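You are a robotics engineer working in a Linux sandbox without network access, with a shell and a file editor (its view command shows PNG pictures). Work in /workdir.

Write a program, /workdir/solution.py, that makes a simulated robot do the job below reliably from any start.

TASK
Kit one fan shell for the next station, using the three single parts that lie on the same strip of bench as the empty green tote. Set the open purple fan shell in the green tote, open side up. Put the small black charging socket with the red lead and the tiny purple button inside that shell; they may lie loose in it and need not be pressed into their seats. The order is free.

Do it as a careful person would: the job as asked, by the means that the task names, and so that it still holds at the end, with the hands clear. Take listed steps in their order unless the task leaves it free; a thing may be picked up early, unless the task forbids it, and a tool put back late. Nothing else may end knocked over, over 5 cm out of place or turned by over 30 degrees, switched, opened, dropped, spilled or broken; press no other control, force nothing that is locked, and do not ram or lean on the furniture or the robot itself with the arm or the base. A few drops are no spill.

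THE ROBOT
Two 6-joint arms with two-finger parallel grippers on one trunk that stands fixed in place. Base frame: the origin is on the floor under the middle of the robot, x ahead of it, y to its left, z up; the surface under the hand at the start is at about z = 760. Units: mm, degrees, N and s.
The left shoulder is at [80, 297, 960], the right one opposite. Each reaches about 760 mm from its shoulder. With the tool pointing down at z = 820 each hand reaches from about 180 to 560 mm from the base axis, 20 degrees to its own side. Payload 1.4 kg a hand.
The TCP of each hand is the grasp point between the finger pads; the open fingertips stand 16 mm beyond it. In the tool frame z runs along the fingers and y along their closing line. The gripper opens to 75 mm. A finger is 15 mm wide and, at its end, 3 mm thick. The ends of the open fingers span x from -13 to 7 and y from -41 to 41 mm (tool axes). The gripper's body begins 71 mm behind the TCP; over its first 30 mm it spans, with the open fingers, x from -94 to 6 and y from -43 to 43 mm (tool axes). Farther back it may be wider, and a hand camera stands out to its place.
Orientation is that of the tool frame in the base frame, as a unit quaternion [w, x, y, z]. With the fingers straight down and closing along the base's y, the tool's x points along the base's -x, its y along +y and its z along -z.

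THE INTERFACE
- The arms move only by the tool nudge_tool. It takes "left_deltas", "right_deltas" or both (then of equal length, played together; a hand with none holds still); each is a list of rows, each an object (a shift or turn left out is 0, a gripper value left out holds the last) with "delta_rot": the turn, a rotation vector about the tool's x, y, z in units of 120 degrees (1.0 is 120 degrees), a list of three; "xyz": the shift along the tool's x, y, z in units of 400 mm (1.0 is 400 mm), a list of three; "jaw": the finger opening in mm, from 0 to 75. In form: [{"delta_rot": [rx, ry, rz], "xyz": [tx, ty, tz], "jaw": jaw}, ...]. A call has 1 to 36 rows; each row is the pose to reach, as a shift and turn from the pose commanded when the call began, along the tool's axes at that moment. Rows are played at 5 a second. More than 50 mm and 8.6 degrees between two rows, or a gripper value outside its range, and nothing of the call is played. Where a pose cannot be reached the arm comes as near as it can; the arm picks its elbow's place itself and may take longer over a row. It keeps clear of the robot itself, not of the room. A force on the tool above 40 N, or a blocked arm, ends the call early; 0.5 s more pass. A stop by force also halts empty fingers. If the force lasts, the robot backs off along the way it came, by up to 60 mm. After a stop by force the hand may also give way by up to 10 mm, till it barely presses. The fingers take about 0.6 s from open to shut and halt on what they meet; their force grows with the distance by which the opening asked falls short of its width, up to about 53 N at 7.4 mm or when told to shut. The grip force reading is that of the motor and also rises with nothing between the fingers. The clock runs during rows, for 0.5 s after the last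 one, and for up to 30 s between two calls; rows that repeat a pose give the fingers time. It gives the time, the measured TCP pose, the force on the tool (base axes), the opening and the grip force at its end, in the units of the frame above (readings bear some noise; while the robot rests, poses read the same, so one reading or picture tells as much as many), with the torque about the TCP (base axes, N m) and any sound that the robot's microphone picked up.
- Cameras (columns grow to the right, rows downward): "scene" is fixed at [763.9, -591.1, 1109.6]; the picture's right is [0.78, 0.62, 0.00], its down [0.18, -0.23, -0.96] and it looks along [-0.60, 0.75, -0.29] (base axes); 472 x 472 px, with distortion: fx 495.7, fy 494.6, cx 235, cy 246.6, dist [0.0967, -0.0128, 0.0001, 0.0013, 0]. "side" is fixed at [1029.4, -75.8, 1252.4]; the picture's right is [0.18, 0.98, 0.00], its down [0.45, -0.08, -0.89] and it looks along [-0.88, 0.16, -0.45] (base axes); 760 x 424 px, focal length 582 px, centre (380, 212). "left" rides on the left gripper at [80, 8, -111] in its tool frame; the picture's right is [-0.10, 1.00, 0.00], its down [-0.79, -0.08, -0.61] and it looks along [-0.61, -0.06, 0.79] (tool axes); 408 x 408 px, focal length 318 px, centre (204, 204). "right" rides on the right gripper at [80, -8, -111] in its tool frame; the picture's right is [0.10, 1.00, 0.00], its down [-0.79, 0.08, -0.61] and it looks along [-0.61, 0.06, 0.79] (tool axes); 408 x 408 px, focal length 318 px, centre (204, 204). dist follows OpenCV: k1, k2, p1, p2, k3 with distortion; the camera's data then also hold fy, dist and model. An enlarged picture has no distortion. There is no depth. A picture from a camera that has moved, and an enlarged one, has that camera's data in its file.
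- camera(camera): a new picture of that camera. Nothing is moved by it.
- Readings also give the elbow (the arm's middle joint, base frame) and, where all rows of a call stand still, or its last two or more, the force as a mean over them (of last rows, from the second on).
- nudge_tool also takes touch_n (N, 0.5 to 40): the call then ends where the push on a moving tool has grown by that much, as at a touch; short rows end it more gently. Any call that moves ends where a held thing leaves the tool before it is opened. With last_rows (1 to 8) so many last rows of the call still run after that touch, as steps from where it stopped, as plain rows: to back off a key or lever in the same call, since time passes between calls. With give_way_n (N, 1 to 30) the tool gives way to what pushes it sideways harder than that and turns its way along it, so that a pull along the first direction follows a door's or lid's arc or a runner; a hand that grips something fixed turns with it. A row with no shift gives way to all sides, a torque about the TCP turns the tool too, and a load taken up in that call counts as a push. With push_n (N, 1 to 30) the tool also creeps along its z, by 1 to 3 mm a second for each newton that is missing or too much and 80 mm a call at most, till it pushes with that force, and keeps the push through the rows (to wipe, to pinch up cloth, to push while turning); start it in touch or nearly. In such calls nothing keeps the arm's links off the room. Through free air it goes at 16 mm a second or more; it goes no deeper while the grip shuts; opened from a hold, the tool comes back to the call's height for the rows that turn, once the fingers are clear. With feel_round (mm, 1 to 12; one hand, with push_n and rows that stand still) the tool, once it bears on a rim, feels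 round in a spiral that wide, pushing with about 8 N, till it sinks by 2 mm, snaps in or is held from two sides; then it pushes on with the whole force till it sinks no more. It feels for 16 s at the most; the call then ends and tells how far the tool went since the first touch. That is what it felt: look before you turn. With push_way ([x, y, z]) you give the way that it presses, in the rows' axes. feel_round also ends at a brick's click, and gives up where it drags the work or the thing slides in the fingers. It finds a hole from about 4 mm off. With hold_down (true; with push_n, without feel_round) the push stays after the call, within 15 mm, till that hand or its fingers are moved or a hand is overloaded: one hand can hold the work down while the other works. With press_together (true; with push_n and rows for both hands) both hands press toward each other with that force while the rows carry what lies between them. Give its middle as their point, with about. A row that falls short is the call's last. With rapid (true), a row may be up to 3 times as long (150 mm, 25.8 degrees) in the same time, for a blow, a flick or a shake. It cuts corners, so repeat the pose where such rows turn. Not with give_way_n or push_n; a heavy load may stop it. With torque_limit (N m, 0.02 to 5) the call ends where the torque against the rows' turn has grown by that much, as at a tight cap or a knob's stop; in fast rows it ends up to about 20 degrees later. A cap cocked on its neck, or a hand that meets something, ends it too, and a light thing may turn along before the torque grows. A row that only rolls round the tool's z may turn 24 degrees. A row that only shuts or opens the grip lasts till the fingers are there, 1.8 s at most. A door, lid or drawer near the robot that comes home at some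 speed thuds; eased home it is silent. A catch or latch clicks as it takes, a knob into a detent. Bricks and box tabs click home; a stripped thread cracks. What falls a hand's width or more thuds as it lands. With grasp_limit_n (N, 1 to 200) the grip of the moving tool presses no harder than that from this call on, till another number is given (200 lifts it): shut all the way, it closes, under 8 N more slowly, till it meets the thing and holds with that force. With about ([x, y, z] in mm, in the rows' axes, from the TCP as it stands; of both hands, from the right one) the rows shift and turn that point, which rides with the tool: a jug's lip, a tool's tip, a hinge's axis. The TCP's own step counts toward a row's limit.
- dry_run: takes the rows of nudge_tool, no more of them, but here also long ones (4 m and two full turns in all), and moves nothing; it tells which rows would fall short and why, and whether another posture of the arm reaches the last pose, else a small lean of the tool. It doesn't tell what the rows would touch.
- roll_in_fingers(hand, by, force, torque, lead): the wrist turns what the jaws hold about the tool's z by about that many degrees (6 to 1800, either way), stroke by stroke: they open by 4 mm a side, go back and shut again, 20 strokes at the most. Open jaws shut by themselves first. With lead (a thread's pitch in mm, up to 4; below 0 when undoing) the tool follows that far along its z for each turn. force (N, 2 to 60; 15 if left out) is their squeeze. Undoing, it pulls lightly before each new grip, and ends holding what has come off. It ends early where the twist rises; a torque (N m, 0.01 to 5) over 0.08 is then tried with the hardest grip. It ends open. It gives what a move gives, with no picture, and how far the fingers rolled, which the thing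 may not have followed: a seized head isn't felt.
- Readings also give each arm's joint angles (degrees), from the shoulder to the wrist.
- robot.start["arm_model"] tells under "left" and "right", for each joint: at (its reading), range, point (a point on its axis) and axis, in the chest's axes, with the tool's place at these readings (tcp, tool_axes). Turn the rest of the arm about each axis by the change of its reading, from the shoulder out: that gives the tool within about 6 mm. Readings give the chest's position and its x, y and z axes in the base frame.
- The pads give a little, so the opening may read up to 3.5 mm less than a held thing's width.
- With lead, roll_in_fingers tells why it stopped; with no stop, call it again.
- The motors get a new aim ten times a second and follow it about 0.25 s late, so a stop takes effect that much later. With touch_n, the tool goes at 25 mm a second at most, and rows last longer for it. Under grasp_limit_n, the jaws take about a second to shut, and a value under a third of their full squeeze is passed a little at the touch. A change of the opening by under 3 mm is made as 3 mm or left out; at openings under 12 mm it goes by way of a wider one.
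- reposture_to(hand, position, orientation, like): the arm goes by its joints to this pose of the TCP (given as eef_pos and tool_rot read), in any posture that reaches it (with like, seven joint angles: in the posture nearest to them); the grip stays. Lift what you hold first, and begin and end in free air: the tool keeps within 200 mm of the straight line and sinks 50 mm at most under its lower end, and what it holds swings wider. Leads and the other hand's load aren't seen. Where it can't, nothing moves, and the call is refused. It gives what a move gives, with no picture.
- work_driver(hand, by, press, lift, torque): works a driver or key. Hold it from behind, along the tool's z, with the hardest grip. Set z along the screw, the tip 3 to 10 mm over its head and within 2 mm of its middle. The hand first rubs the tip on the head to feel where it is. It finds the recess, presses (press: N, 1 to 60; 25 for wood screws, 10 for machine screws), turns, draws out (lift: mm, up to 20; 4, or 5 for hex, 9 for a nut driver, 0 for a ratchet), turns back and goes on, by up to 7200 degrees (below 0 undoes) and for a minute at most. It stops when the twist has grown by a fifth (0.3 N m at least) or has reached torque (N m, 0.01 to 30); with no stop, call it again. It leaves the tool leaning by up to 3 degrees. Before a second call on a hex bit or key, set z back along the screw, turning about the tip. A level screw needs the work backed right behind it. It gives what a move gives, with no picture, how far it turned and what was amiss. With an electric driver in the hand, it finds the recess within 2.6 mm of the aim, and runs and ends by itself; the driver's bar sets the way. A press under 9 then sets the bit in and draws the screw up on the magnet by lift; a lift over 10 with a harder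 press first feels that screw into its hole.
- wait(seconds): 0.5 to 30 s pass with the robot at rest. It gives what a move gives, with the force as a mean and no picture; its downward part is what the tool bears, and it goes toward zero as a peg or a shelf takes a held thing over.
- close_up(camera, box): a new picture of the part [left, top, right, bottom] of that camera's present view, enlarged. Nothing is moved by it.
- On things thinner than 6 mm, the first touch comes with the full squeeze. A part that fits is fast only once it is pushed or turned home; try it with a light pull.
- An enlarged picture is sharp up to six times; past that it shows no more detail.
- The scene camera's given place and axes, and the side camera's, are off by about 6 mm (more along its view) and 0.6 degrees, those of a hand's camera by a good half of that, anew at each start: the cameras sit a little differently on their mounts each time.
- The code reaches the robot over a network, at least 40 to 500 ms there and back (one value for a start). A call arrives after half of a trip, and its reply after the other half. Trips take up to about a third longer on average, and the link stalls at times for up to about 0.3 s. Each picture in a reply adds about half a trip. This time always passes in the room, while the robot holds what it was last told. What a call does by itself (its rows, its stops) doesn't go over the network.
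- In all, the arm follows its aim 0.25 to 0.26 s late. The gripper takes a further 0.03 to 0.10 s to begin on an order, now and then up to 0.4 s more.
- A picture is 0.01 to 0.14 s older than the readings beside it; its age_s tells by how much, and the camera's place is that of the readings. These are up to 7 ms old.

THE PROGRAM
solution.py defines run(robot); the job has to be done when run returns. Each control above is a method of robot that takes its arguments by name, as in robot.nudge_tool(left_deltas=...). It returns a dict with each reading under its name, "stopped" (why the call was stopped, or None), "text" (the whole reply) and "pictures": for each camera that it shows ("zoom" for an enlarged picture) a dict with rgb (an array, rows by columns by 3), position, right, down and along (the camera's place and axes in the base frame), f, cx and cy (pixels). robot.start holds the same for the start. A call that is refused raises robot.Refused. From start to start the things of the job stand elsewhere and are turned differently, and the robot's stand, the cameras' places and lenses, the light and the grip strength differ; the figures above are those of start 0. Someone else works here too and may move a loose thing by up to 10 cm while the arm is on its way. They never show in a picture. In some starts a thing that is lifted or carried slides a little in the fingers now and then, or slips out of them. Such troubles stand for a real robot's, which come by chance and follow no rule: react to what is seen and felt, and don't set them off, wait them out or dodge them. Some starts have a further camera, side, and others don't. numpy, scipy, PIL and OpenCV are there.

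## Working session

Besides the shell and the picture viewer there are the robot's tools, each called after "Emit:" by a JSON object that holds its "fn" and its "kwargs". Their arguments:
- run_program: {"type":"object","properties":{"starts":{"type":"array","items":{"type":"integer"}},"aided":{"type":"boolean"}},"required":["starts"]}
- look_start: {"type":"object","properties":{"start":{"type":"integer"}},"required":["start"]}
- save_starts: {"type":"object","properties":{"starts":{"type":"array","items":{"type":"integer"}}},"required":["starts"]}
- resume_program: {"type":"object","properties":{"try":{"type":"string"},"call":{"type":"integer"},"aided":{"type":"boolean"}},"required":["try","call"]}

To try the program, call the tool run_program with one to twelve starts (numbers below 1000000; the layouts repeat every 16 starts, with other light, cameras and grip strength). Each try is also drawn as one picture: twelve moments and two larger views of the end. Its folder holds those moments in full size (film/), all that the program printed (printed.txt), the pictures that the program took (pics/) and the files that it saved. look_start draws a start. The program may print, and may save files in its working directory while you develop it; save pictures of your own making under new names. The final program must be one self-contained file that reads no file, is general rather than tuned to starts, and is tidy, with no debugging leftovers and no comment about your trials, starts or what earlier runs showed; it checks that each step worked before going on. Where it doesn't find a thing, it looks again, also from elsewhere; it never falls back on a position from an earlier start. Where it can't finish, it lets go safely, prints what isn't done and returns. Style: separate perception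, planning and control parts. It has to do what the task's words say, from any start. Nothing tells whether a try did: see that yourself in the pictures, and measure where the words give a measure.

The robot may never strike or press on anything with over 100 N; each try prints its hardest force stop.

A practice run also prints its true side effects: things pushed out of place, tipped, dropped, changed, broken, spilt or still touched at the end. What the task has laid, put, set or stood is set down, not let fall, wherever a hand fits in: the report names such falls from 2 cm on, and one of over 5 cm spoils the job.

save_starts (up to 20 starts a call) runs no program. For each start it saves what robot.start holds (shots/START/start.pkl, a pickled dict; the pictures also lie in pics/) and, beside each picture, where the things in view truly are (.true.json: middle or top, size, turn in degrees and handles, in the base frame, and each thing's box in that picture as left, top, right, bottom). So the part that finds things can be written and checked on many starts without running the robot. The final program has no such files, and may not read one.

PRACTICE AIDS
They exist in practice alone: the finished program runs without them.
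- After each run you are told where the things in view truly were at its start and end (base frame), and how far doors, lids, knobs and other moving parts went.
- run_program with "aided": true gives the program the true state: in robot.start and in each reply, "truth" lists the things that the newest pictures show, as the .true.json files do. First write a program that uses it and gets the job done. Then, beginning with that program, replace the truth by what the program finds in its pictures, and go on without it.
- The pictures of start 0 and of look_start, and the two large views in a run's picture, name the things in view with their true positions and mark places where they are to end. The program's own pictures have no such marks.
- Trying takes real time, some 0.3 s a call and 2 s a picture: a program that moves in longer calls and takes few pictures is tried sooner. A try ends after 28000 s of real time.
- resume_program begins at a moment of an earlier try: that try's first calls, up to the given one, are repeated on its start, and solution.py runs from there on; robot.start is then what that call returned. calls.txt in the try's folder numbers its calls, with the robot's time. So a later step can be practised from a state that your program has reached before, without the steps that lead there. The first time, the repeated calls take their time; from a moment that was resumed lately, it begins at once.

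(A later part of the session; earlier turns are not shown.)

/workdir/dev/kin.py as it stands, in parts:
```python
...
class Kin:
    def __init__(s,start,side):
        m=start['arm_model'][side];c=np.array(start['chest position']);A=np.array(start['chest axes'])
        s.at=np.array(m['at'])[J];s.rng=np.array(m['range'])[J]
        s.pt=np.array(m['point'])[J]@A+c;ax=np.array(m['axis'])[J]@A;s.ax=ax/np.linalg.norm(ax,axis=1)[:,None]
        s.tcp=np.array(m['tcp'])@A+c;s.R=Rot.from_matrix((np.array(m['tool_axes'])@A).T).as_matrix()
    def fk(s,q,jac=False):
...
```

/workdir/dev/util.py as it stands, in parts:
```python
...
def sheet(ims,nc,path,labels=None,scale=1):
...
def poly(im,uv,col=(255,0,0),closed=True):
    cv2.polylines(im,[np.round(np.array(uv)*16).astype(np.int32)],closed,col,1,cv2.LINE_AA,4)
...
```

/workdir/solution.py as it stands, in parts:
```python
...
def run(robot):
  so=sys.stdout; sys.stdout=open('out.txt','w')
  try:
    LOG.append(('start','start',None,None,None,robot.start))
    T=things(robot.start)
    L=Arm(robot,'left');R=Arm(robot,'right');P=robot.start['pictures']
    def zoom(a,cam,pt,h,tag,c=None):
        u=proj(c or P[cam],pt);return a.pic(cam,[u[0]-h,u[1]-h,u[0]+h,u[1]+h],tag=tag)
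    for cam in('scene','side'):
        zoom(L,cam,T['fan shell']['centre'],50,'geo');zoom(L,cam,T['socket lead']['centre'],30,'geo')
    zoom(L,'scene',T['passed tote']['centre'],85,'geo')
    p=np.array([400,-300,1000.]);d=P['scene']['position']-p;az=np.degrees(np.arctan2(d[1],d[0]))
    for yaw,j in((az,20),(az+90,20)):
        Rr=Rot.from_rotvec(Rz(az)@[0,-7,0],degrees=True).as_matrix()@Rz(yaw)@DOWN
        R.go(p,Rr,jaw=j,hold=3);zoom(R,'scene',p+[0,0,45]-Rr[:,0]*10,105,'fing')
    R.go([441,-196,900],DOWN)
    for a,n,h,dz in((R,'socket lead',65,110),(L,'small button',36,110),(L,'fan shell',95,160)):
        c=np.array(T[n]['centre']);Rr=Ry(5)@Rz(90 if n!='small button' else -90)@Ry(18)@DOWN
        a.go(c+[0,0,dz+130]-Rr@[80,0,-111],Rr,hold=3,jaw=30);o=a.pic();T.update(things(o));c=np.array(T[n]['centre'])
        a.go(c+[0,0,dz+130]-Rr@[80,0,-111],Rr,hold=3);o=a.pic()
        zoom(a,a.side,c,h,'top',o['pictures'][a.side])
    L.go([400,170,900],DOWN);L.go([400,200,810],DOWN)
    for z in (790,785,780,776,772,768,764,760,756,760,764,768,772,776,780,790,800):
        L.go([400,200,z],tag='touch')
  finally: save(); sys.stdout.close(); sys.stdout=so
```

View /workdir/view/a.png

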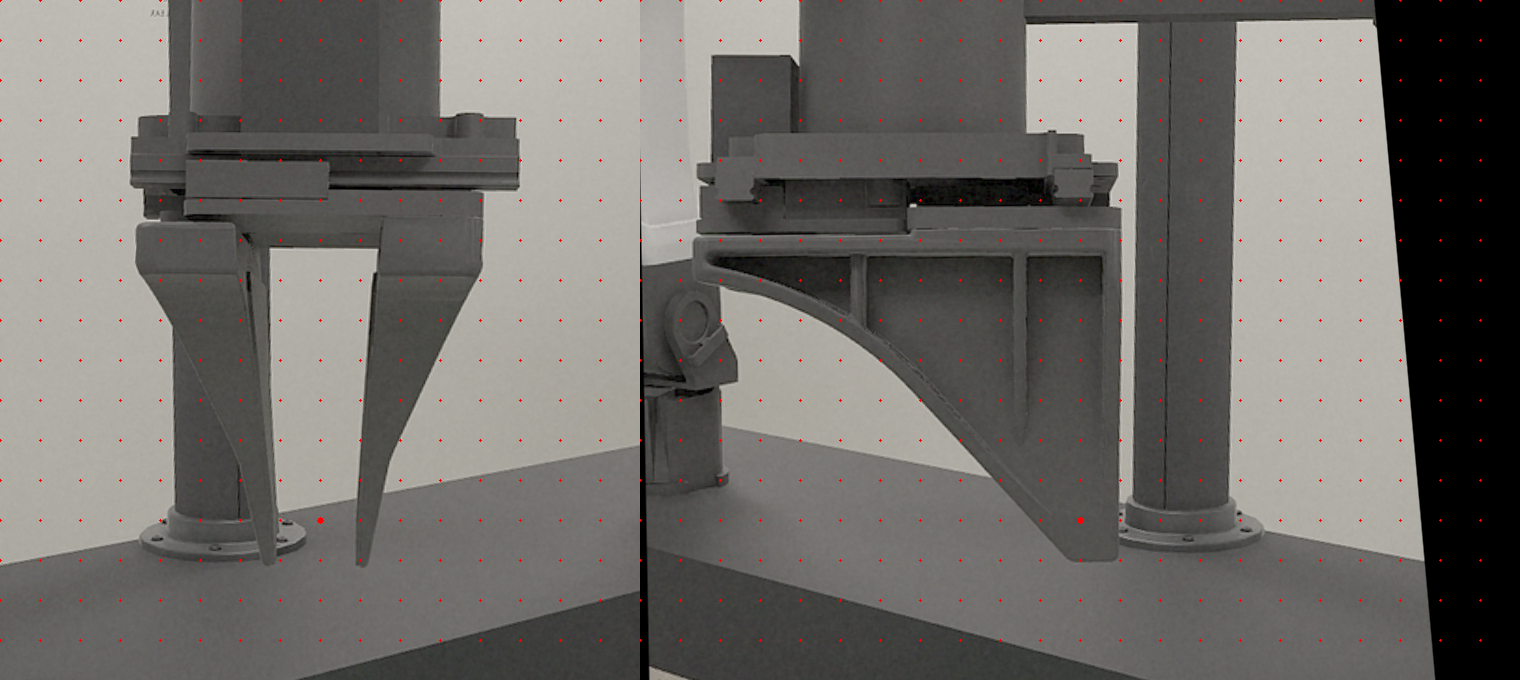

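View /workdir/view/b.png

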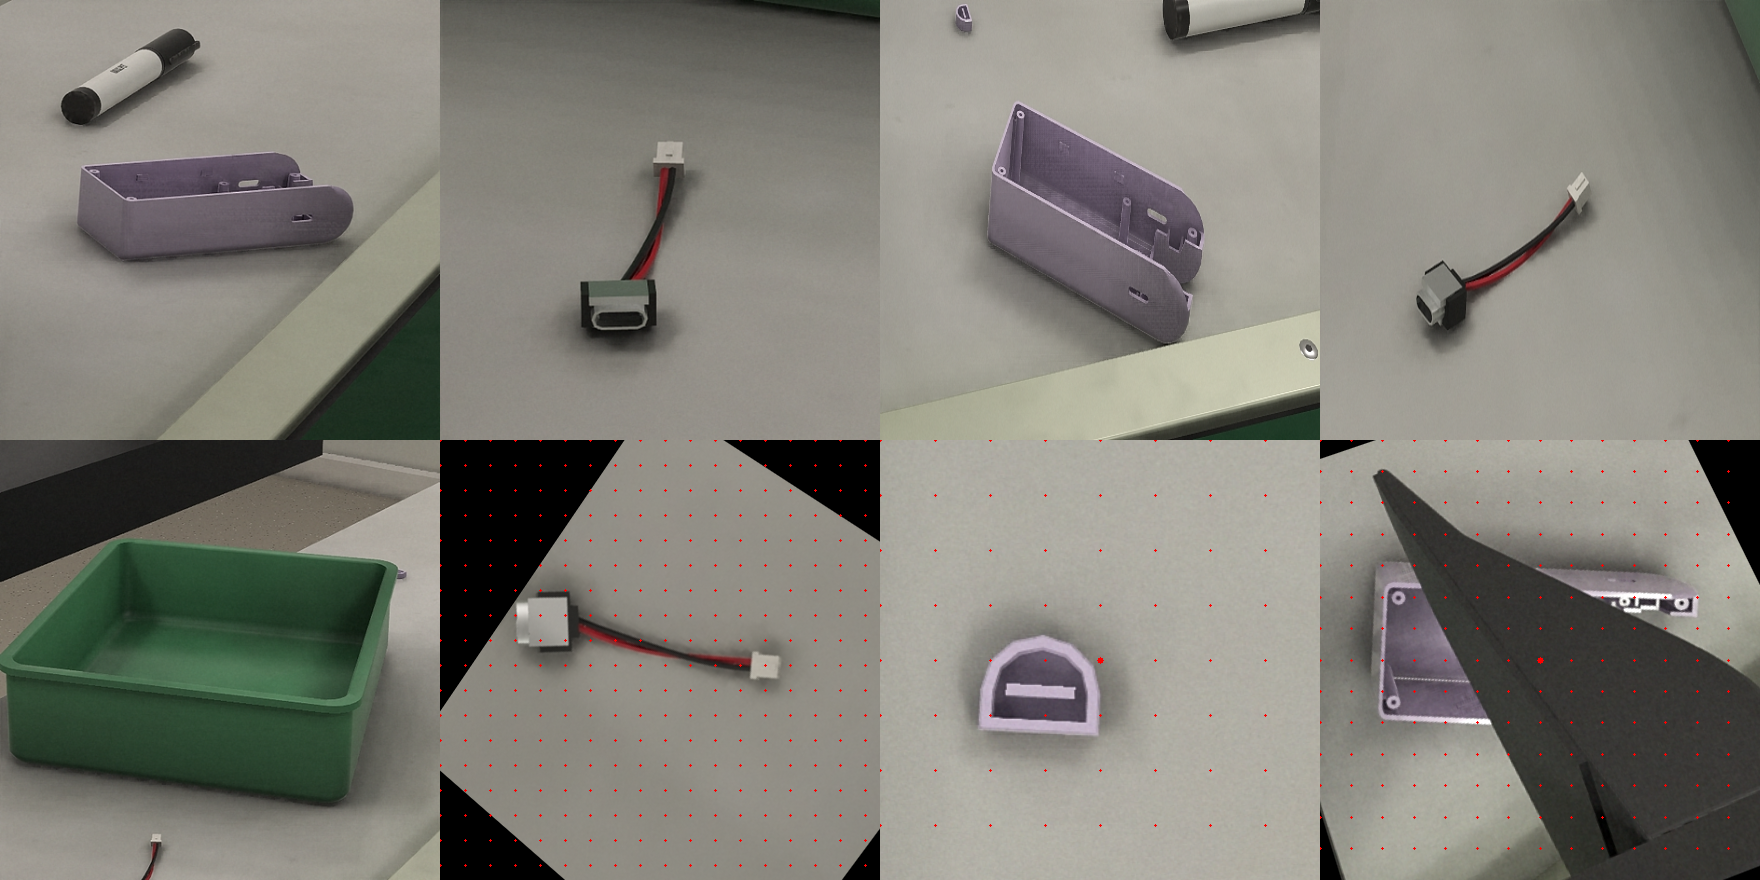

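```bash
cd /workdir; mkdir -p src; cat > src/p1_geometry.py <<'E'
"""Kit one fan shell: the shell goes into the green tote, the button and the socket into the shell.

Each arm first calibrates itself against the tote and its own fingers. Every part is then found with
the hand camera, measured again on the way down, gripped, set down and checked in a new picture.
Lengths are in mm and angles in degrees; a pose is a 4 x 4 matrix in the base frame.
"""
import itertools
from dataclasses import dataclass
from functools import cached_property

import cv2
import numpy as np
from scipy import ndimage
from scipy.optimize import least_squares
from scipy.spatial import cKDTree
from scipy.spatial.transform import Rotation

# ======================================================================================================
# Geometry: poses, the shapes of the things and the arm's kinematics
# ======================================================================================================

TOTE, SHELL, BUTTON, SOCKET = "tote", "fan shell", "button", "charging socket"

BENCH_Z = 760.0
STRIP_X, STRIP_Y = (170.0, 670.0), (-560.0, 600.0)  # the bench on this side of the conveyor
TOTE_SIZE, TOTE_WALL, TOTE_FLOOR = np.array([220.0, 190.0, 60.0]), 9.0, 3.0
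SHELL_SIZE, SHELL_WALL, SHELL_FLOOR = np.array([105.0, 44.0, 27.0]), 1.8, 2.0
SHELL_FITTINGS_X, SHELL_FORK_X = 16.0, 30.0  # the shell's x runs from its closed end to its fork
TIP_Z = 16.0  # the fingertips, along the tool's z
JAW_OPEN = 75.0


def shift(x=0.0, y=0.0, z=0.0):
    pose = np.eye(4)
    pose[:3, 3] = x, y, z
    return pose


def turn(x=0.0, y=0.0, z=0.0):
    """A turn about the origin, by a rotation vector."""
    pose = np.eye(4)
    pose[:3, :3] = cv2.Rodrigues(np.radians([x, y, z]))[0]
    return pose


def flat_pose(x, y, z, yaw):
    return shift(x, y, z) @ turn(z=yaw)


def inverse(pose):
    return np.linalg.inv(pose)


def carry(pose, points):
    """Points of a body in the frame that its pose (or a stack of poses) is given in."""
    return np.asarray(points) @ np.swapaxes(pose[..., :3, :3], -1, -2) + pose[..., None, :3, 3]


def place_of(pose):
    return pose[..., :3, 3]


def tip_of(tool):
    return tool[..., :3, 3] + TIP_Z * tool[..., :3, 2]


def yaw_of(pose):
    return np.degrees(np.arctan2(pose[..., 1, 0], pose[..., 0, 0]))


def difference(a, b):
    """Distance and angle between two poses."""
    cosine = (np.einsum("...ij,...ij->...", a[..., :3, :3], b[..., :3, :3]) - 1) / 2
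    return np.linalg.norm(place_of(a) - place_of(b), axis=-1), np.degrees(np.arccos(np.clip(cosine, -1, 1)))


def slid(pose, x, y, yaw):
    """The pose after sliding and turning on the spot."""
    moved = turn(z=yaw) @ pose
    moved[:3, 3] = place_of(pose) + (x, y, 0.0)
    return moved


def rounded_rectangle(length, width, radius, z):
    corners = []
    for quarter, (sx, sy) in enumerate([(1, 1), (-1, 1), (-1, -1), (1, -1)]):
        for angle in np.radians(90 * quarter + np.linspace(0, 90, 5)):
            corners.append((sx * (length / 2 - radius) + radius * np.cos(angle),
                            sy * (width / 2 - radius) + radius * np.sin(angle), z))
    return corners


# A shape is a list of convex pieces, each given by its corners. The origin is the middle of its underside.

def tote_shape():
    length, width, height = TOTE_SIZE
    return [np.array(rounded_rectangle(length, width, 15, height) + rounded_rectangle(length, width, 15, height - 4)),
            np.array(rounded_rectangle(length - 9, width - 9, 11, height - 4)
                     + rounded_rectangle(length - 9, width - 9, 11, 1))]


def shell_shape():
    end, side, height = SHELL_SIZE[0] / 2, SHELL_SIZE[1] / 2, SHELL_SIZE[2]
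    plan = [(-end, side - 3), (1 - end, side - 1), (3 - end, side), (SHELL_FORK_X, side)]
    box = [(x, sign * y, z) for x, y in plan for sign in (1, -1) for z in (0, height)]
    radius = height / 2
    profile = [(0, 0), (0, height)] + [(end - radius + radius * np.cos(a), radius + radius * np.sin(a))
                                       for a in np.radians(np.linspace(-90, 90, 9))]
    prongs = [[(x, sign * y, z) for x, z in profile for y in (side - 10, side)] for sign in (1, -1)]
    return [np.array(piece) for piece in [box] + prongs]


def button_shape():
    plan = [(5.5, -4.5), (-5.5, -4.5)] + [(5.5 * np.cos(a), 5.5 * np.sin(a) - 1)
                                          for a in np.radians(np.linspace(0, 180, 7))]
    return [np.array([(x, y, z) for x, y in plan for z in (0, 5)])]


# A finger's sections: height above its tip, from x, to x, inner and outer face (beyond half the opening).
FINGER_SECTIONS = np.array([(0, -6, 6.5, 0, 2.5), (26, -28, 6.5, 1, 9), (50, -49, 6.5, 2, 20),
                            (61, -64, 6.5, 2.5, 26), (70, -96, 6.5, 3, 31), (87, -96, 6.5, 3, 31)])


def finger_section(height, jaw, sign):
    """The corners of a finger's section, in the tool frame."""
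    x0, x1, y0, y1 = (np.interp(height, FINGER_SECTIONS[:, 0], column) for column in FINGER_SECTIONS.T[1:])
    return [(x, sign * (jaw / 2 + y), TIP_Z - height) for x, y in [(x0, y0), (x1, y0), (x1, y1), (x0, y1)]]


def finger_shape(jaw):
    return [np.array(finger_section(low, jaw, sign) + finger_section(high, jaw, sign))
            for sign in (1, -1) for low, high in itertools.pairwise(FINGER_SECTIONS[:, 0])]


SHAPES = {TOTE: tote_shape(), SHELL: shell_shape(), BUTTON: button_shape()}
PALM = np.array(list(itertools.product((-96, 6.5), (-50, 50), (-64, -95))), float)
SOCKET_LEAD = np.array([(6, -0.5), (14, -3.3), (23, -6), (32, -8), (41, -8.8)])  # from the body's middle
SOCKET_PLUG = np.array([46.0, -9.0])


def lies_within(point, pose, size, margin=0.0):
    """Whether a point, seen from above, is inside the outline of an upright thing by that margin."""
    local = carry(inverse(pose), np.atleast_2d(point))
    return bool(np.all(np.abs(local[:, :2]) < size[:2] / 2 - margin))


class Kinematics:
    """One arm's chain of joints, and what its readings are off by."""

    JOINTS = [0, 1, 3, 4, 5, 6]

    def __init__(self, start, side):
        model = start["arm_model"][side]
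        origin, axes = np.array(start["chest position"]), np.array(start["chest axes"])
        self.home = np.array(model["at"])[self.JOINTS]
        self.lowest, self.highest = np.array(model["range"])[self.JOINTS].T
        self.points = np.array(model["point"])[self.JOINTS] @ axes + origin
        self.axes = np.array(model["axis"])[self.JOINTS] @ axes
        self.axes /= np.linalg.norm(self.axes, axis=1, keepdims=True)
        self.crosses = np.array([np.cross(np.eye(3), axis) for axis in self.axes])
        self.home_tool = shift(*(np.array(model["tcp"]) @ axes + origin))
        self.home_tool[:3, :3] = Rotation.from_matrix((np.array(model["tool_axes"]) @ axes).T).as_matrix()
        self.joint_error = np.zeros(6)
        self.base_error = np.zeros(3)
        self.camera_error = np.zeros(3)

    def chain(self, joints):
        """The tool's pose and the Jacobian (per degree), for one set of joint angles or a stack."""
        angles = np.radians(joints - self.home)[..., None, None]
        steps = np.zeros(angles.shape[:-2] + (4, 4))
        turns = np.eye(3) + np.sin(angles) * self.crosses + (1 - np.cos(angles)) * (self.crosses @ self.crosses)
        steps[..., :3, :3] = turns
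        steps[..., :3, 3] = self.points - np.einsum("...jab,jb->...ja", turns, self.points)
        steps[..., 3, 3] = 1
        for joint in range(1, 6):
            steps[..., joint, :, :] = steps[..., joint - 1, :, :] @ steps[..., joint, :, :]
        tool = steps[..., 5, :, :] @ self.home_tool
        axes = np.einsum("...jab,jb->...ja", steps[..., :3, :3], self.axes)
        points = np.einsum("...jab,jb->...ja", steps[..., :3, :3], self.points) + place_of(steps)
        sweep = np.radians(np.cross(axes, place_of(tool)[..., None, :] - points))
        return tool, np.swapaxes(np.concatenate([sweep, axes], axis=-1), -1, -2)

    def read_tool(self, joints):
        return self.chain(joints)[0]

    def true_tool(self, joints):
        return shift(*self.base_error) @ self.read_tool(joints + self.joint_error)

    def bearing(self, point):
        """The direction from the arm's first axis to a point."""
        away = point - self.points[0]
        return np.degrees(np.arctan2(away[..., 1], away[..., 0]))

    def solve(self, tools, seed=None):
        """Joint readings at which the tool truly has these poses, and whether each pose is reached."""
        goal = shift(*-self.base_error) @ tools
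        if seed is None:
            bearing, home_bearing = self.bearing(place_of(goal)), self.bearing(self.points[3])
            joints = np.zeros(bearing.shape + (6,)) + (0, 35, 75, 65, 90, 0)
            joints[..., 0] = self.home[0] + self.axes[0, 2] * (bearing - home_bearing)
            roll = (yaw_of(goal) - bearing) % 360 - 180
            joints[..., 5] = np.sign(self.axes[5, 2]) * roll
        else:
            joints = np.zeros(goal.shape[:-2] + (6,)) + seed
        for _ in range(11):
            joints = np.clip(joints, self.lowest + 1, self.highest - 1)
            tool, jacobian = self.chain(joints + self.joint_error)
            twist = np.degrees(np.cross(tool[..., :3, :3], goal[..., :3, :3], axis=-2).sum(axis=-1) / 2)
            miss = np.concatenate([place_of(goal) - place_of(tool), twist], axis=-1)[..., None]
            transposed = np.swapaxes(jacobian, -1, -2)
            step = np.linalg.solve(transposed @ jacobian + 1e-3 * np.eye(6), transposed @ miss)[..., 0]
            reached = joints
            joints = joints + step / np.maximum(1, np.abs(step).max(axis=-1, keepdims=True) / 30)
        distance, angle = difference(tool, goal)
        return reached, (distance < 0.5) & (angle < 0.5)


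E
cat > src/p2_perception.py <<'E'
# ======================================================================================================
# Perception
# ======================================================================================================

def white_of(rgb, guess=None):
    """The colour of grey in a hand camera's picture: that of the bench, first guessed from the gripper."""
    pixels = cv2.blur(rgb, (4, 4))[::4, ::4].astype(float) + 1
    if guess is None:
        guess = np.median(pixels[-8:, 30:-30].reshape(-1, 3), axis=0)
    white = guess / guess.mean()
    pixels = pixels.reshape(-1, 3)
    bright = pixels[(pixels.mean(axis=1) > 125) & (pixels.max(axis=1) < 245)]
    colours = bright / bright.mean(axis=1, keepdims=True)
    for spread in (0.10, 0.05, 0.025):
        alike = np.abs(colours / white - 1).max(axis=1) < spread
        if alike.sum() > 0.06 * len(pixels):
            white = np.median(colours[alike], axis=0)
    return white


class View:
    """A hand camera's picture, with the camera's pose as the arm's calibration now has it."""

    def __init__(self, picture, kinematics, joints, jaw, white):
        self.rgb, self.kinematics, self.joints, self.jaw, self.white = picture["rgb"], kinematics, joints, jaw, white
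        self.size = self.rgb.shape[:2]
        self.focal = np.array([picture["f"], picture.get("fy", picture["f"])])
        self.centre = np.array([picture["cx"], picture["cy"]]) - 0.5
        if picture.get("dist") is not None:
            matrix = np.array([[self.focal[0], 0, self.centre[0]], [0, self.focal[1], self.centre[1]], [0, 0, 1]])
            self.rgb = cv2.undistort(self.rgb, matrix, np.array(picture["dist"]))
        self.read_camera = shift(*picture["position"])
        axes = np.column_stack([picture["right"], picture["down"], picture["along"]])
        self.read_camera[:3, :3] = Rotation.from_matrix(axes).as_matrix()
        self.mount = inverse(kinematics.read_tool(joints)) @ self.read_camera
        self.refresh()

    def refresh(self):
        self.tool = self.kinematics.true_tool(self.joints)
        self.camera = self.tool @ shift(*self.kinematics.camera_error) @ self.mount

    def project(self, points):
        local = (np.asarray(points) - place_of(self.camera)) @ self.camera[:3, :3]
        return self.centre + self.focal * local[..., :2] / np.maximum(local[..., 2:], 5.0)

    def on_plane(self, pixels, z):
        """Where the rays through these pixels meet a level plane."""
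        flat = (np.asarray(pixels, float) - self.centre) / self.focal
        rays = np.concatenate([flat, np.ones_like(flat[..., :1])], axis=-1) @ self.camera[:3, :3].T
        return place_of(self.camera) + rays * (z - self.camera[2, 3]) / np.minimum(rays[..., 2:], -0.02)

    def pixels_per_mm(self, point):
        return self.focal[0] / max((point - place_of(self.camera)) @ self.camera[:3, 2], 30.0)

    def hulls(self, shape, pose):
        flat = [self.project(carry(pose, piece)) for piece in shape]
        return [points[cv2.convexHull(points.astype(np.float32), returnPoints=False)[:, 0]] for points in flat]

    def silhouette(self, shape, pose):
        mask = np.zeros(self.size, np.uint8)
        for hull in self.hulls(shape, pose):
            cv2.fillConvexPoly(mask, np.round(hull * 4).astype(np.int32), 1, shift=2)
        return mask > 0

    def from_above(self, image, pose, half_size, resolution, outside=0.0):
        """An image resampled on the xy plane of a pose: columns run along its x, rows along its y."""
        x, y = (np.arange(-half, half + resolution / 2, resolution) for half in half_size)
        grid = np.stack(np.broadcast_arrays(x[None, :], y[:, None], 0.0), axis=-1)
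        pixels = self.project(carry(pose, grid)).astype(np.float32)
        return cv2.remap(image.astype(np.float32), pixels, None, cv2.INTER_LINEAR, borderValue=outside)

    @cached_property
    def balanced(self):
        return cv2.GaussianBlur(self.rgb.astype(np.float32), (0, 0), 0.9) / self.white.astype(np.float32)

    @cached_property
    def brightness(self):
        return self.balanced.mean(axis=2)

    @cached_property
    def colour(self):
        """Red and blue less green; burnt-out pixels have no colour."""
        burnt = np.clip((cv2.GaussianBlur(self.rgb.min(axis=2).astype(np.float32), (0, 0), 0.9) - 232) / 12, 0, 1)
        return (self.balanced[..., ::2] - self.balanced[..., 1:2]) * (1 - burnt[..., None])

    @cached_property
    def tint(self):
        return np.moveaxis(self.colour / (self.brightness[..., None] + 15), 2, 0)

    @cached_property
    def hand(self):
        """The pixels that the hand hides."""
        mask = self.silhouette(finger_shape(self.jaw) + [PALM], self.tool)
        return grown(mask, 1.6 * self.pixels_per_mm(tip_of(self.tool)))

    @cached_property
    def purple(self):
        red, blue = self.tint
        return (red + blue > 0.11) & (red > 0.005) & (blue > 0.05) & (blue > 0.6 * red) & ~self.hand

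    @cached_property
    def green(self):
        """The tote's green; the conveyor's is deeper."""
        red, blue = self.tint
        return (red < -0.13) & (blue < -0.09) & (red > -0.80) & ~self.hand

    @cached_property
    def red(self):
        red, blue = self.tint
        return (red > 0.20) & (red - blue > 0.16) & (blue > -0.45 * red) & ~self.hand


def grown(mask, pixels):
    return cv2.distanceTransform((~mask).astype(np.uint8), cv2.DIST_L2, 5) <= pixels


def blobs(mask, gap=0.0):
    """The pixels (column, row) of each patch of a mask, the largest first; gaps this wide don't part them."""
    labels = ndimage.label(grown(mask, gap / 2), np.ones((3, 3)))[0] * mask
    patches = [np.column_stack(where[::-1]) for where in ndimage.value_indices(labels, ignore_value=0).values()]
    return sorted(patches, key=len, reverse=True)


def on_strip(point):
    return STRIP_X[0] < point[0] < STRIP_X[1] and STRIP_Y[0] < point[1] < STRIP_Y[1]


def outward_normals(hull):
    edges = np.roll(hull, -1, axis=0) - hull
    lengths = np.linalg.norm(edges, axis=1) + 1e-9
    return np.column_stack([edges[:, 1], -edges[:, 0]]) / lengths[:, None], lengths


def outline_distance(hulls, pixels):
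    """How far each pixel lies outside the union of convex outlines (negative inside)."""
    distances = []
    for hull in hulls:
        normals = outward_normals(hull)[0]
        distances.append((pixels @ normals.T - (hull * normals).sum(axis=1)).max(axis=1))
    return np.min(distances, axis=0)


def trace_outline(hulls, image, hidden, reach, contrast):
    """Where an image falls off across an expected outline: those pixels, and at how many places it looked."""
    spacing = max(2.0, cv2.arcLength(cv2.convexHull(np.clip(np.vstack(hulls), 0, len(image)).astype(np.float32)),
                                     True) / 220)
    points, normals = [], []
    for hull in hulls:
        outward, lengths = outward_normals(hull)
        ends = np.cumsum(lengths)
        along = np.arange(0, ends[-1], spacing)
        edge = np.searchsorted(ends, along)
        share = 1 - (ends[edge] - along) / lengths[edge]
        points.append(hull[edge] + share[:, None] * (np.roll(hull, -1, axis=0) - hull)[edge])
        normals.append(outward[edge])
    points, normals = np.vstack(points), np.vstack(normals)
    outer = outline_distance(hulls, points + normals) > 0.3
    points, normals = points[outer], normals[outer]
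    steps = np.arange(-np.ceil(reach) - 1.5, np.ceil(reach) + 1.6, 0.5)
    probes = (points[:, None] + steps[None, :, None] * normals[:, None]).astype(np.float32)
    values = cv2.remap(np.where(hidden, np.nan, image).astype(np.float32), probes, None, cv2.INTER_LINEAR,
                       borderValue=np.nan)
    falls = values[:, :-4] - values[:, 4:]
    seen = np.isfinite(falls[:, falls.shape[1] // 2])
    falls = np.nan_to_num(falls)
    best = 1 + np.argmax((falls * (1 - 0.4 * np.abs(steps[2:-2]) / steps[-1]))[:, 1:-1], axis=1)
    before, peak, after = (falls[np.arange(len(best)), best + k] for k in (-1, 0, 1))
    offset = steps[best + 2] + 0.25 * np.clip((before - after) / np.minimum(before - 2 * peak + after, -1e-6), -1, 1)
    found = seen & (peak > contrast) & (np.minimum(before, after) > 0)
    return (points + offset[:, None] * normals)[found], int(seen.sum())


def softened(residuals, scale=1.0):
    """Residuals that outliers have little hold on."""
    return np.sign(residuals) * scale * np.sqrt(np.log1p((residuals / scale) ** 2))


def thing_image(view, name):
    """An image in which the thing is brighter than what is round it, and its least contrast."""
    return (-view.colour.mean(axis=2), 7.0) if name == TOTE else (view.colour.mean(axis=2), 3.0)


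@dataclass
class Fit:
    pose: np.ndarray
    match: float  # the share of the visible outline that has an edge on it
    overlap: float  # of the expected silhouette and the thing's colour
    shown: float  # the share of the silhouette that is in view

    @property
    def quality(self):
        return self.match + self.overlap


def fit_outline(view, name, pose_from, doubt, reaches, hidden):
    """Fits a thing's outline to the picture. pose_from maps the unknowns, each with its doubt, to a pose."""
    shape, doubt = SHAPES[name], np.asarray(doubt, float)
    image, contrast = thing_image(view, name)
    unknowns = np.zeros(len(doubt))
    scale = view.pixels_per_mm(place_of(pose_from(*unknowns)))
    tolerance = max(1.5, 0.35 * scale)
    for reach in reaches:
        reach = max(2.5, reach * scale)
        edges, _ = trace_outline(view.hulls(shape, pose_from(*unknowns)), image, hidden, reach, contrast)
        if len(edges) < 8:
            break

        def residuals(trial):
            distance = outline_distance(view.hulls(shape, pose_from(*trial)), edges)
            return np.concatenate([softened(distance, reach / 5), 2 * trial / doubt])

        unknowns = least_squares(residuals, unknowns, method="lm", xtol=1e-3, ftol=1e-4, max_nfev=80).x
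    pose = pose_from(*unknowns)
    hulls = view.hulls(shape, pose)
    edges, looked = trace_outline(hulls, image, hidden, 3 * tolerance, contrast)
    match = np.sum(np.abs(outline_distance(hulls, edges)) < tolerance) / max(looked, 1)
    expected = view.silhouette(shape, pose) & ~hidden
    coloured = (view.green if name == TOTE else view.purple) & ~hidden & grown(expected, 6 * scale)
    area = cv2.contourArea(cv2.convexHull(np.vstack(hulls).astype(np.float32)))
    return Fit(pose, match, (expected & coloured).sum() / max((expected | coloured).sum(), 1), expected.sum() / area)


def fit_resting(view, name, guess, reaches, hidden, doubt=(40, 40, 40)):
    return fit_outline(view, name, lambda x, y, yaw: slid(guess, x, y, yaw), doubt, reaches, hidden)


def find_tote(view):
    """The tote's likeliest pose in a picture, with no earlier knowledge of it."""
    resolution, half = 6.0, 27
    middle = shift(np.mean(STRIP_X), np.mean(STRIP_Y), BENCH_Z + 0.8 * TOTE_SIZE[2])
    extent = np.array([np.ptp(STRIP_X), np.ptp(STRIP_Y)]) / 2
    evidence = view.from_above(np.where(view.hand, 0, np.where(view.green, 1, -1.5)), middle, extent, resolution)
    best = (0.2 * TOTE_SIZE[0] * TOTE_SIZE[1] / resolution ** 2, None)
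    for yaw in range(0, 180, 6):
        kernel = np.zeros((2 * half + 1, 2 * half + 1), np.float32)
        corners = cv2.boxPoints(((half, half), tuple(TOTE_SIZE[:2] / resolution), yaw))
        cv2.fillConvexPoly(kernel, np.round(corners * 16).astype(np.int32), 1.0, shift=4)
        _, score, _, cell = cv2.minMaxLoc(cv2.filter2D(evidence, -1, kernel, borderType=cv2.BORDER_CONSTANT))
        if score > best[0]:
            best = score, flat_pose(*(place_of(middle)[:2] - extent + resolution * np.array(cell)), BENCH_Z, yaw)
    if best[1] is None:
        return None
    fits = [fit_outline(view, TOTE, lambda x, y, z, *angles: best[1] @ shift(x, y, z) @ turn(*angles) @ turn(z=yaw),
                        (30, 30, 4, 2, 2, 20), (25, 10, 4), view.hand) for yaw in (0, 90)]
    fit = max(fits, key=lambda one: one.quality)
    rim = view.project(carry(fit.pose, [(0, 0, TOTE_SIZE[2])])[0])
    fit.pose = flat_pose(*view.on_plane(rim, BENCH_Z + TOTE_SIZE[2])[:2], BENCH_Z, yaw_of(fit.pose))
    return fit if fit.overlap > 0.7 and fit.match > 0.5 else None


E
cat > dev/lib.py <<'E'
import sys,glob
sys.path.insert(0,'/workdir/dev')
from util import *
for _f in sorted(glob.glob('/workdir/src/p*.py')): exec(compile(open(_f).read(),_f,'exec'))
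def start_view(i,s):
    S=pickle.load(open(f'/workdir/shots/{i}/start.pkl','rb'));K=Kinematics(S,s);p=S['pictures'][s]
    T={}
    for f in glob.glob(f'/workdir/shots/{i}/pics/*.true.json'):
        import json
        T.update({t['name']:t for t in json.load(open(f))['things']})
    return View(p,K,K.home,75,white_of(p['rgb'])),T
def draw(v,im,shape,pose,col=(255,0,0)):
    for h in v.hulls(shape,pose): poly(im,np.clip(h,-2000,2000),col)
def masks(v):
    im=np.clip(v.balanced,0,255).astype(np.uint8).copy();im[v.green]=(0,200,0);im[v.purple]=(255,0,255);im[v.red]=(255,0,0);im[v.hand]=im[v.hand]//2+np.array([0,0,90],np.uint8);return im
E
cat > dev/t1.py <<'E'
from lib import *
import time
ims=[];lab=[]
for i in map(int,sys.argv[1:]):
  for s in('left','right'):
    v,T=start_view(i,s);t=time.time();f=find_tote(v);im=masks(v)
    if f:
        draw(v,im,SHAPES[TOTE],f.pose);tt=T['passed tote']
        print(i,s,v.white.round(2),(place_of(f.pose)-tt['centre'])[:2].round(),round((yaw_of(f.pose)-tt['yaw']+90)%180-90),np.round([f.match,f.overlap,f.shown,time.time()-t],2))
    ims.append(im);lab.append(f'{i}{s}')
sheet(ims,8,'view/a.png',lab,.55)
E
python3 dev/t1.py $(seq 0 15)
```

```text
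0 right [1.03 1.01 0.95] [-13.   7.] 2 [0.76 0.97 0.98 0.12]
1 left [1.01 1.01 0.97] [384. 204.] -89 [0.71 0.95 0.46 0.11]
1 right [0.98 1.03 0.99] [ 8. -1.] 0 [1.   0.99 0.93 0.12]
2 right [1.04 1.   0.96] [ -9. -15.] 0 [0.78 0.98 0.92 0.15]
3 right [0.96 1.01 1.04] [-4. -4.] 1 [0.78 0.98 0.87 0.13]
4 left [0.98 1.01 1.01] [-12.   6.] 0 [0.66 0.99 0.27 0.08]
4 right [0.96 1.01 1.03] [  3. -32.] -5 [0.7  0.98 0.8  0.12]
5 right [1.   1.01 0.99] [ 14. -16.] -3 [0.79 0.93 0.84 0.15]
6 left [0.93 1.03 1.04] [-9. -8.] 1 [0.68 0.99 0.35 0.13]
6 right [0.97 1.02 1.01] [-11. -31.] -1 [0.69 0.98 0.94 0.12]
7 left [0.99 1.03 0.98] [16. -0.] 3 [0.58 0.99 0.48 0.1 ]
7 right [1.02 1.02 0.96] [ 6. 14.] -3 [0.86 0.97 0.93 0.11]
8 left [1.03 1.   0.97] [24. -6.] 90 [1.   0.99 0.15 0.1 ]
8 right [1.03 1.   0.97] [20. 14.] -8 [0.59 0.95 0.91 0.13]
9 right [1.05 1.01 0.95] [6. 8.] -2 [0.72 0.96 0.86 0.13]
10 right [1.03 1.01 0.96] [-5.  9.] -2 [0.77 0.94 0.87 0.13]
11 right [1.03 1.01 0.96] [24. 15.] -4 [0.79 0.96 0.91 0.12]
12 right [1.01 1.   0.99] [15. 11.] 2 [0.64 0.94 0.91 0.14]
13 left [1. 1. 1.] [27.  2.] 0 [0.65 0.94 0.35 0.11]
13 right [0.97 1.   1.03] [30. 13.] 86 [0.82 0.96 0.61 0.11]
14 right [1.   1.01 0.98] [20.  1.] -2 [0.67 0.93 0.81 0.11]
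15 right [0.97 1.   1.02] [ -4. -12.] 1 [0.81 0.97 0.95 0.11]
```

View /workdir/view/a.png

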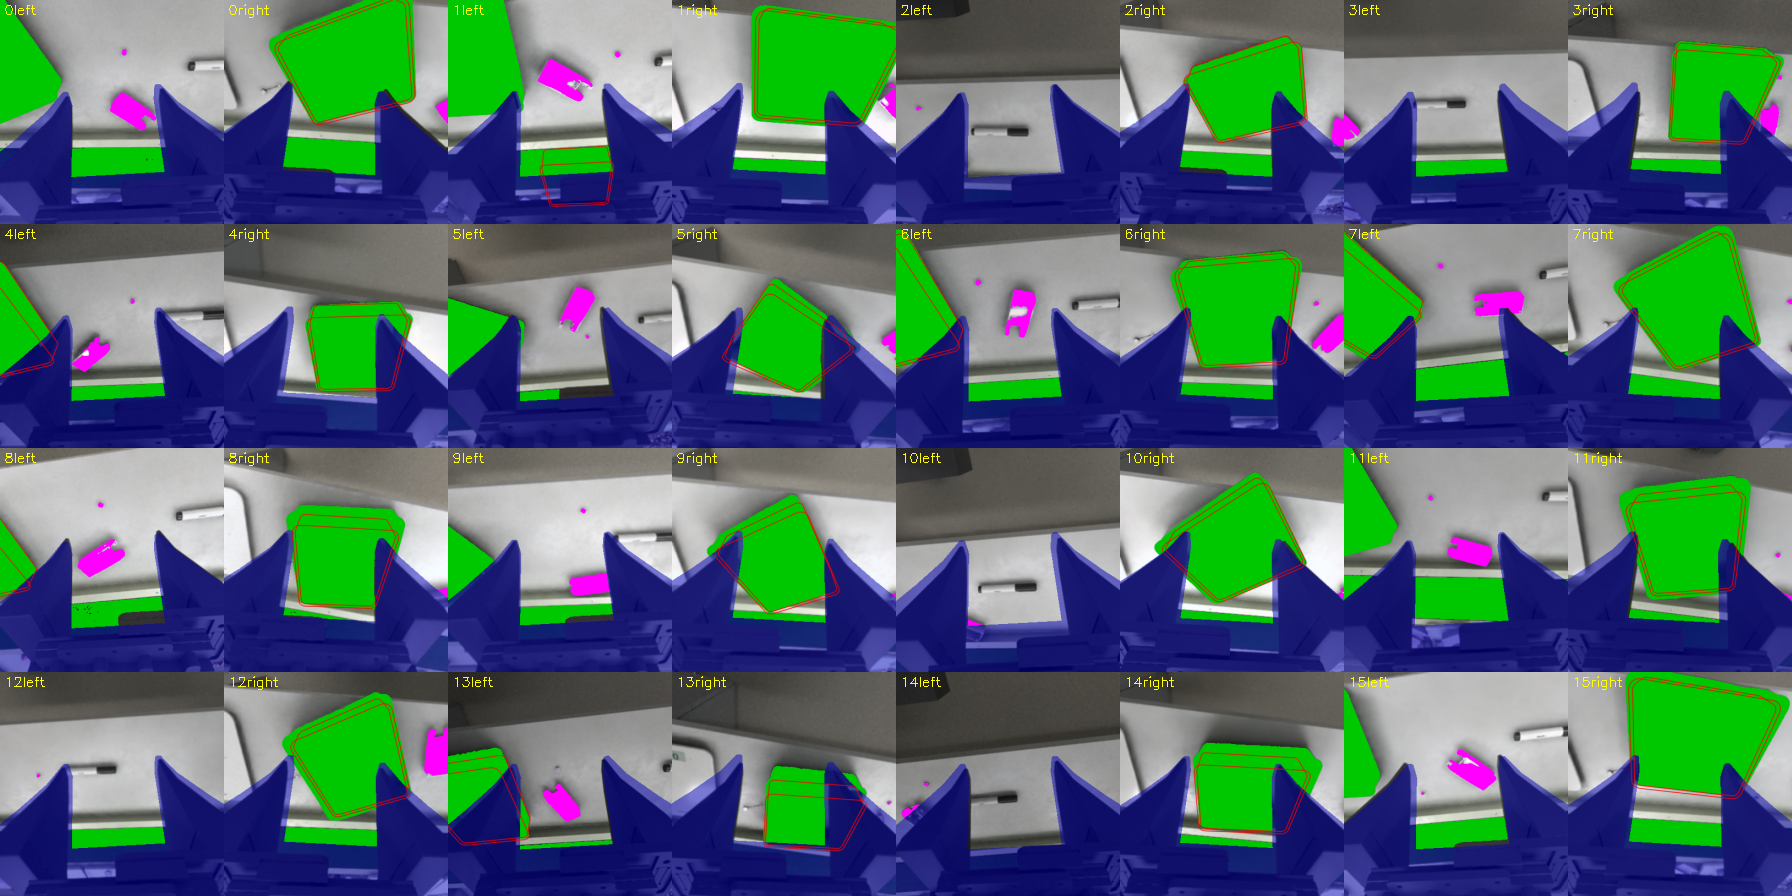

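Emit:
{"fn": "save_starts", "kwargs": {"starts": [16,17,18,19,20,21,22,23,24,25,26,27,28,29,30,31,32,33,34,35]}}

```text
shots/16: start.pkl, pics/000_scene.true.json, pics/000_right.true.json, pics/000_left.true.json, pics/000_side.true.json
shots/17: start.pkl, pics/000_scene.true.json, pics/000_right.true.json, pics/000_left.true.json, pics/000_side.true.json
shots/18: start.pkl, pics/000_scene.true.json, pics/000_right.true.json, pics/000_left.true.json, pics/000_side.true.json
shots/19: start.pkl, pics/000_scene.true.json, pics/000_right.true.json, pics/000_left.true.json, pics/000_side.true.json
shots/20: start.pkl, pics/000_scene.true.json, pics/000_right.true.json, pics/000_left.true.json, pics/000_side.true.json
shots/21: start.pkl, pics/000_scene.true.json, pics/000_right.true.json, pics/000_left.true.json, pics/000_side.true.json
shots/22: start.pkl, pics/000_scene.true.json, pics/000_right.true.json, pics/000_left.true.json, pics/000_side.true.json
shots/23: start.pkl, pics/000_scene.true.json, pics/000_right.true.json, pics/000_left.true.json, pics/000_side.true.json
shots/24: start.pkl, pics/000_scene.true.json, pics/000_right.true.json, pics/000_left.true.json, pics/000_side.true.json
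shots/25: start.pkl, pics/000_scene.true.json, pics/000_right.true.json, pics/000_left.true.json, pics/000_side.true.json
shots/26: start.pkl, pics/000_scene.true.json, pics/000_right.true.json, pics/000_left.true.json, pics/000_side.true.json
shots/27: start.pkl, pics/000_scene.true.json, pics/000_right.true.json, pics/000_left.true.json, pics/000_side.true.json
shots/28: start.pkl, pics/000_scene.true.json, pics/000_right.true.json, pics/000_left.true.json, pics/000_side.true.json
shots/29: start.pkl, pics/000_scene.true.json, pics/000_right.true.json, pics/000_left.true.json, pics/000_side.true.json
shots/30: start.pkl, pics/000_scene.true.json, pics/000_right.true.json, pics/000_left.true.json, pics/000_side.true.json
shots/31: start.pkl, pics/000_scene.true.json, pics/000_right.true.json, pics/000_left.true.json, pics/000_side.true.json
shots/32: start.pkl, pics/000_scene.true.json, pics/000_right.true.json, pics/000_left.true.json, pics/000_side.true.json
shots/33: start.pkl, pics/000_scene.true.json, pics/000_right.true.json, pics/000_left.true.json, pics/000_side.true.json
shots/34: start.pkl, pics/000_scene.true.json, pics/000_right.true.json, pics/000_left.true.json, pics/000_side.true.json
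shots/35: start.pkl, pics/000_scene.true.json, pics/000_right.true.json, pics/000_left.true.json, pics/000_side.true.json
```

```bash
cd /workdir; cat > dev/t2.py <<'E'
from lib import *
V=[start_view(i,s) for i in range(36) for s in('left','right')]
def shape(g):
    tz,x0,x1,y0,y1,h2,a0,a1,b0,b1,c0,c1,d0,d1=g
    S=[(0,x0,x1,y0,y1),(h2,a0,a1,b0,b1),(50,c0,c1,d0,d1)]
    sec=lambda r,s:[(x,s*(37.5+y),tz-r[0]) for x in r[1:3] for y in r[3:5]]
    return [np.array(sec(a,s)+sec(b,s)) for s in(1,-1) for a,b in zip(S,S[1:])]
g0=np.array([14,-6,6.5,0,2.5,26,-28,6.5,1,8,-49,6.5,2,19]);g=g0.copy()
E=np.zeros((len(V),3))
for it,reach in enumerate((14,8,4,3)):
    edges=[]
    for k,(v,T) in enumerate(V):
        hid=np.zeros(v.size,bool);hid[235:]=True
        e,_=trace_outline(v.hulls(shape(g),v.tool@shift(*-E[k])),-np.log(v.brightness+10),hid,reach,.15);edges.append(e)
        E[k]=least_squares(lambda x:np.r_[softened(outline_distance(v.hulls(shape(g),v.tool@shift(*-x)),e),reach/5),x/3],E[k],method='lm').x
    def f(x):
        return np.concatenate([softened(outline_distance(v.hulls(shape(x[:-3]),v.tool@shift(*-E[k]-x[-3:])),edges[k]),reach/5) for k,(v,T) in enumerate(V)]+[(x[:-3]-g0)*1,(E.mean(0)+x[-3:])*4])
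    x=least_squares(f,np.r_[g,0,0,0],max_nfev=8).x;g=x[:-3];E+=x[-3:]
    print(g.round(1),E.mean(0).round(1),E.std(0).round(1),np.median(abs(f(np.r_[g,0,0,0]))).round(2))
print(E[::2].mean(0),E[1::2].mean(0),abs(E).max(0))
ims=[]
for k in range(0,8):
    v=V[k][0];im=cv2.resize(v.rgb,None,fx=4,fy=4,interpolation=cv2.INTER_CUBIC)
    for h in v.hulls(shape(g),v.tool@shift(*-E[k])): poly(im,(h+.5)*4-.5)
    ims.append(im[580:900,320:600] if k%2 else im[580:900,1080:1360])
sheet(ims[:6],6,'view/a.png')
for v,T in V[1:40:4]:
    f=find_tote(v)
    if not f: continue
    s=v.silhouette(SHAPES[TOTE],f.pose);a=ndimage.binary_erosion(v.green&s,iterations=2);b=ndimage.binary_erosion(v.green&~grown(s,25),iterations=3)
    rg=v.balanced[...,0]/v.balanced[...,1]
    if b.sum(): print('tote',np.percentile(rg[a],[1,5,50,99]).round(2),np.percentile(v.brightness[a],[1,50]).round(),'belt',np.percentile(rg[b],[5,50,95]).round(2),np.percentile(v.brightness[b],[50,99]).round())
E
python3 dev/t2.py
```

```text
[ 15.3  -5.1   6.2   0.3   2.7  28.1 -31.6   7.1   1.    7.1 -49.    2.1   2.   21.8] [ 0.4  0.5 -0.1] [3.1 2.1 3.5] 0.28
[ 14.7  -4.9   6.3   0.2   2.7  27.3 -31.3   6.9   1.    7.1 -49.    2.3   2.   21.7] [ 0.4  0.5 -0. ] [3.1 2.2 3.5] 0.21
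[ 14.4  -4.9   6.4   0.1   2.6  26.9 -30.5   6.7   0.8   7.1 -49.    3.    2.   20.9] [ 0.3  0.5 -0. ] [3.1 2.2 3.5] 0.18
[ 14.2  -4.8   6.5   0.1   2.5  26.6 -30.1   6.6   0.7   7.2 -49.    3.4   2.   20.5] [ 0.2  0.5 -0. ] [3.1 2.2 3.4] 0.17
[ 0.13876261  0.68402666 -0.79140686] [0.34334035 0.4041911  0.7676972 ] [9.10255534 4.59568923 7.5111411 ]
tote [0.47 0.51 0.64 0.71] [29. 84.] belt [0.37 0.42 0.54] [41. 50.]
tote [0.5  0.52 0.67 0.77] [35. 93.] belt [0.45 0.49 0.55] [46. 53.]
tote [0.44 0.49 0.66 0.73] [25. 82.] belt [0.47 0.51 0.55] [43. 48.]
tote [0.51 0.53 0.65 0.72] [ 43. 105.] belt [0.32 0.35 0.36] [42. 43.]
tote [0.51 0.52 0.68 0.74] [ 49. 128.] belt [0.5  0.55 0.61] [61. 73.]
tote [0.43 0.48 0.66 0.73] [25. 93.] belt [0.42 0.48 0.61] [42. 56.]
tote [0.46 0.48 0.7  0.76] [30. 98.] belt [0.62 0.65 0.67] [57. 60.]
tote [0.47 0.51 0.64 0.72] [ 34. 108.] belt [0.42 0.5  0.63] [56. 72.]
tote [0.49 0.51 0.68 0.77] [38. 99.] belt [0.42 0.44 0.53] [43. 52.]
```

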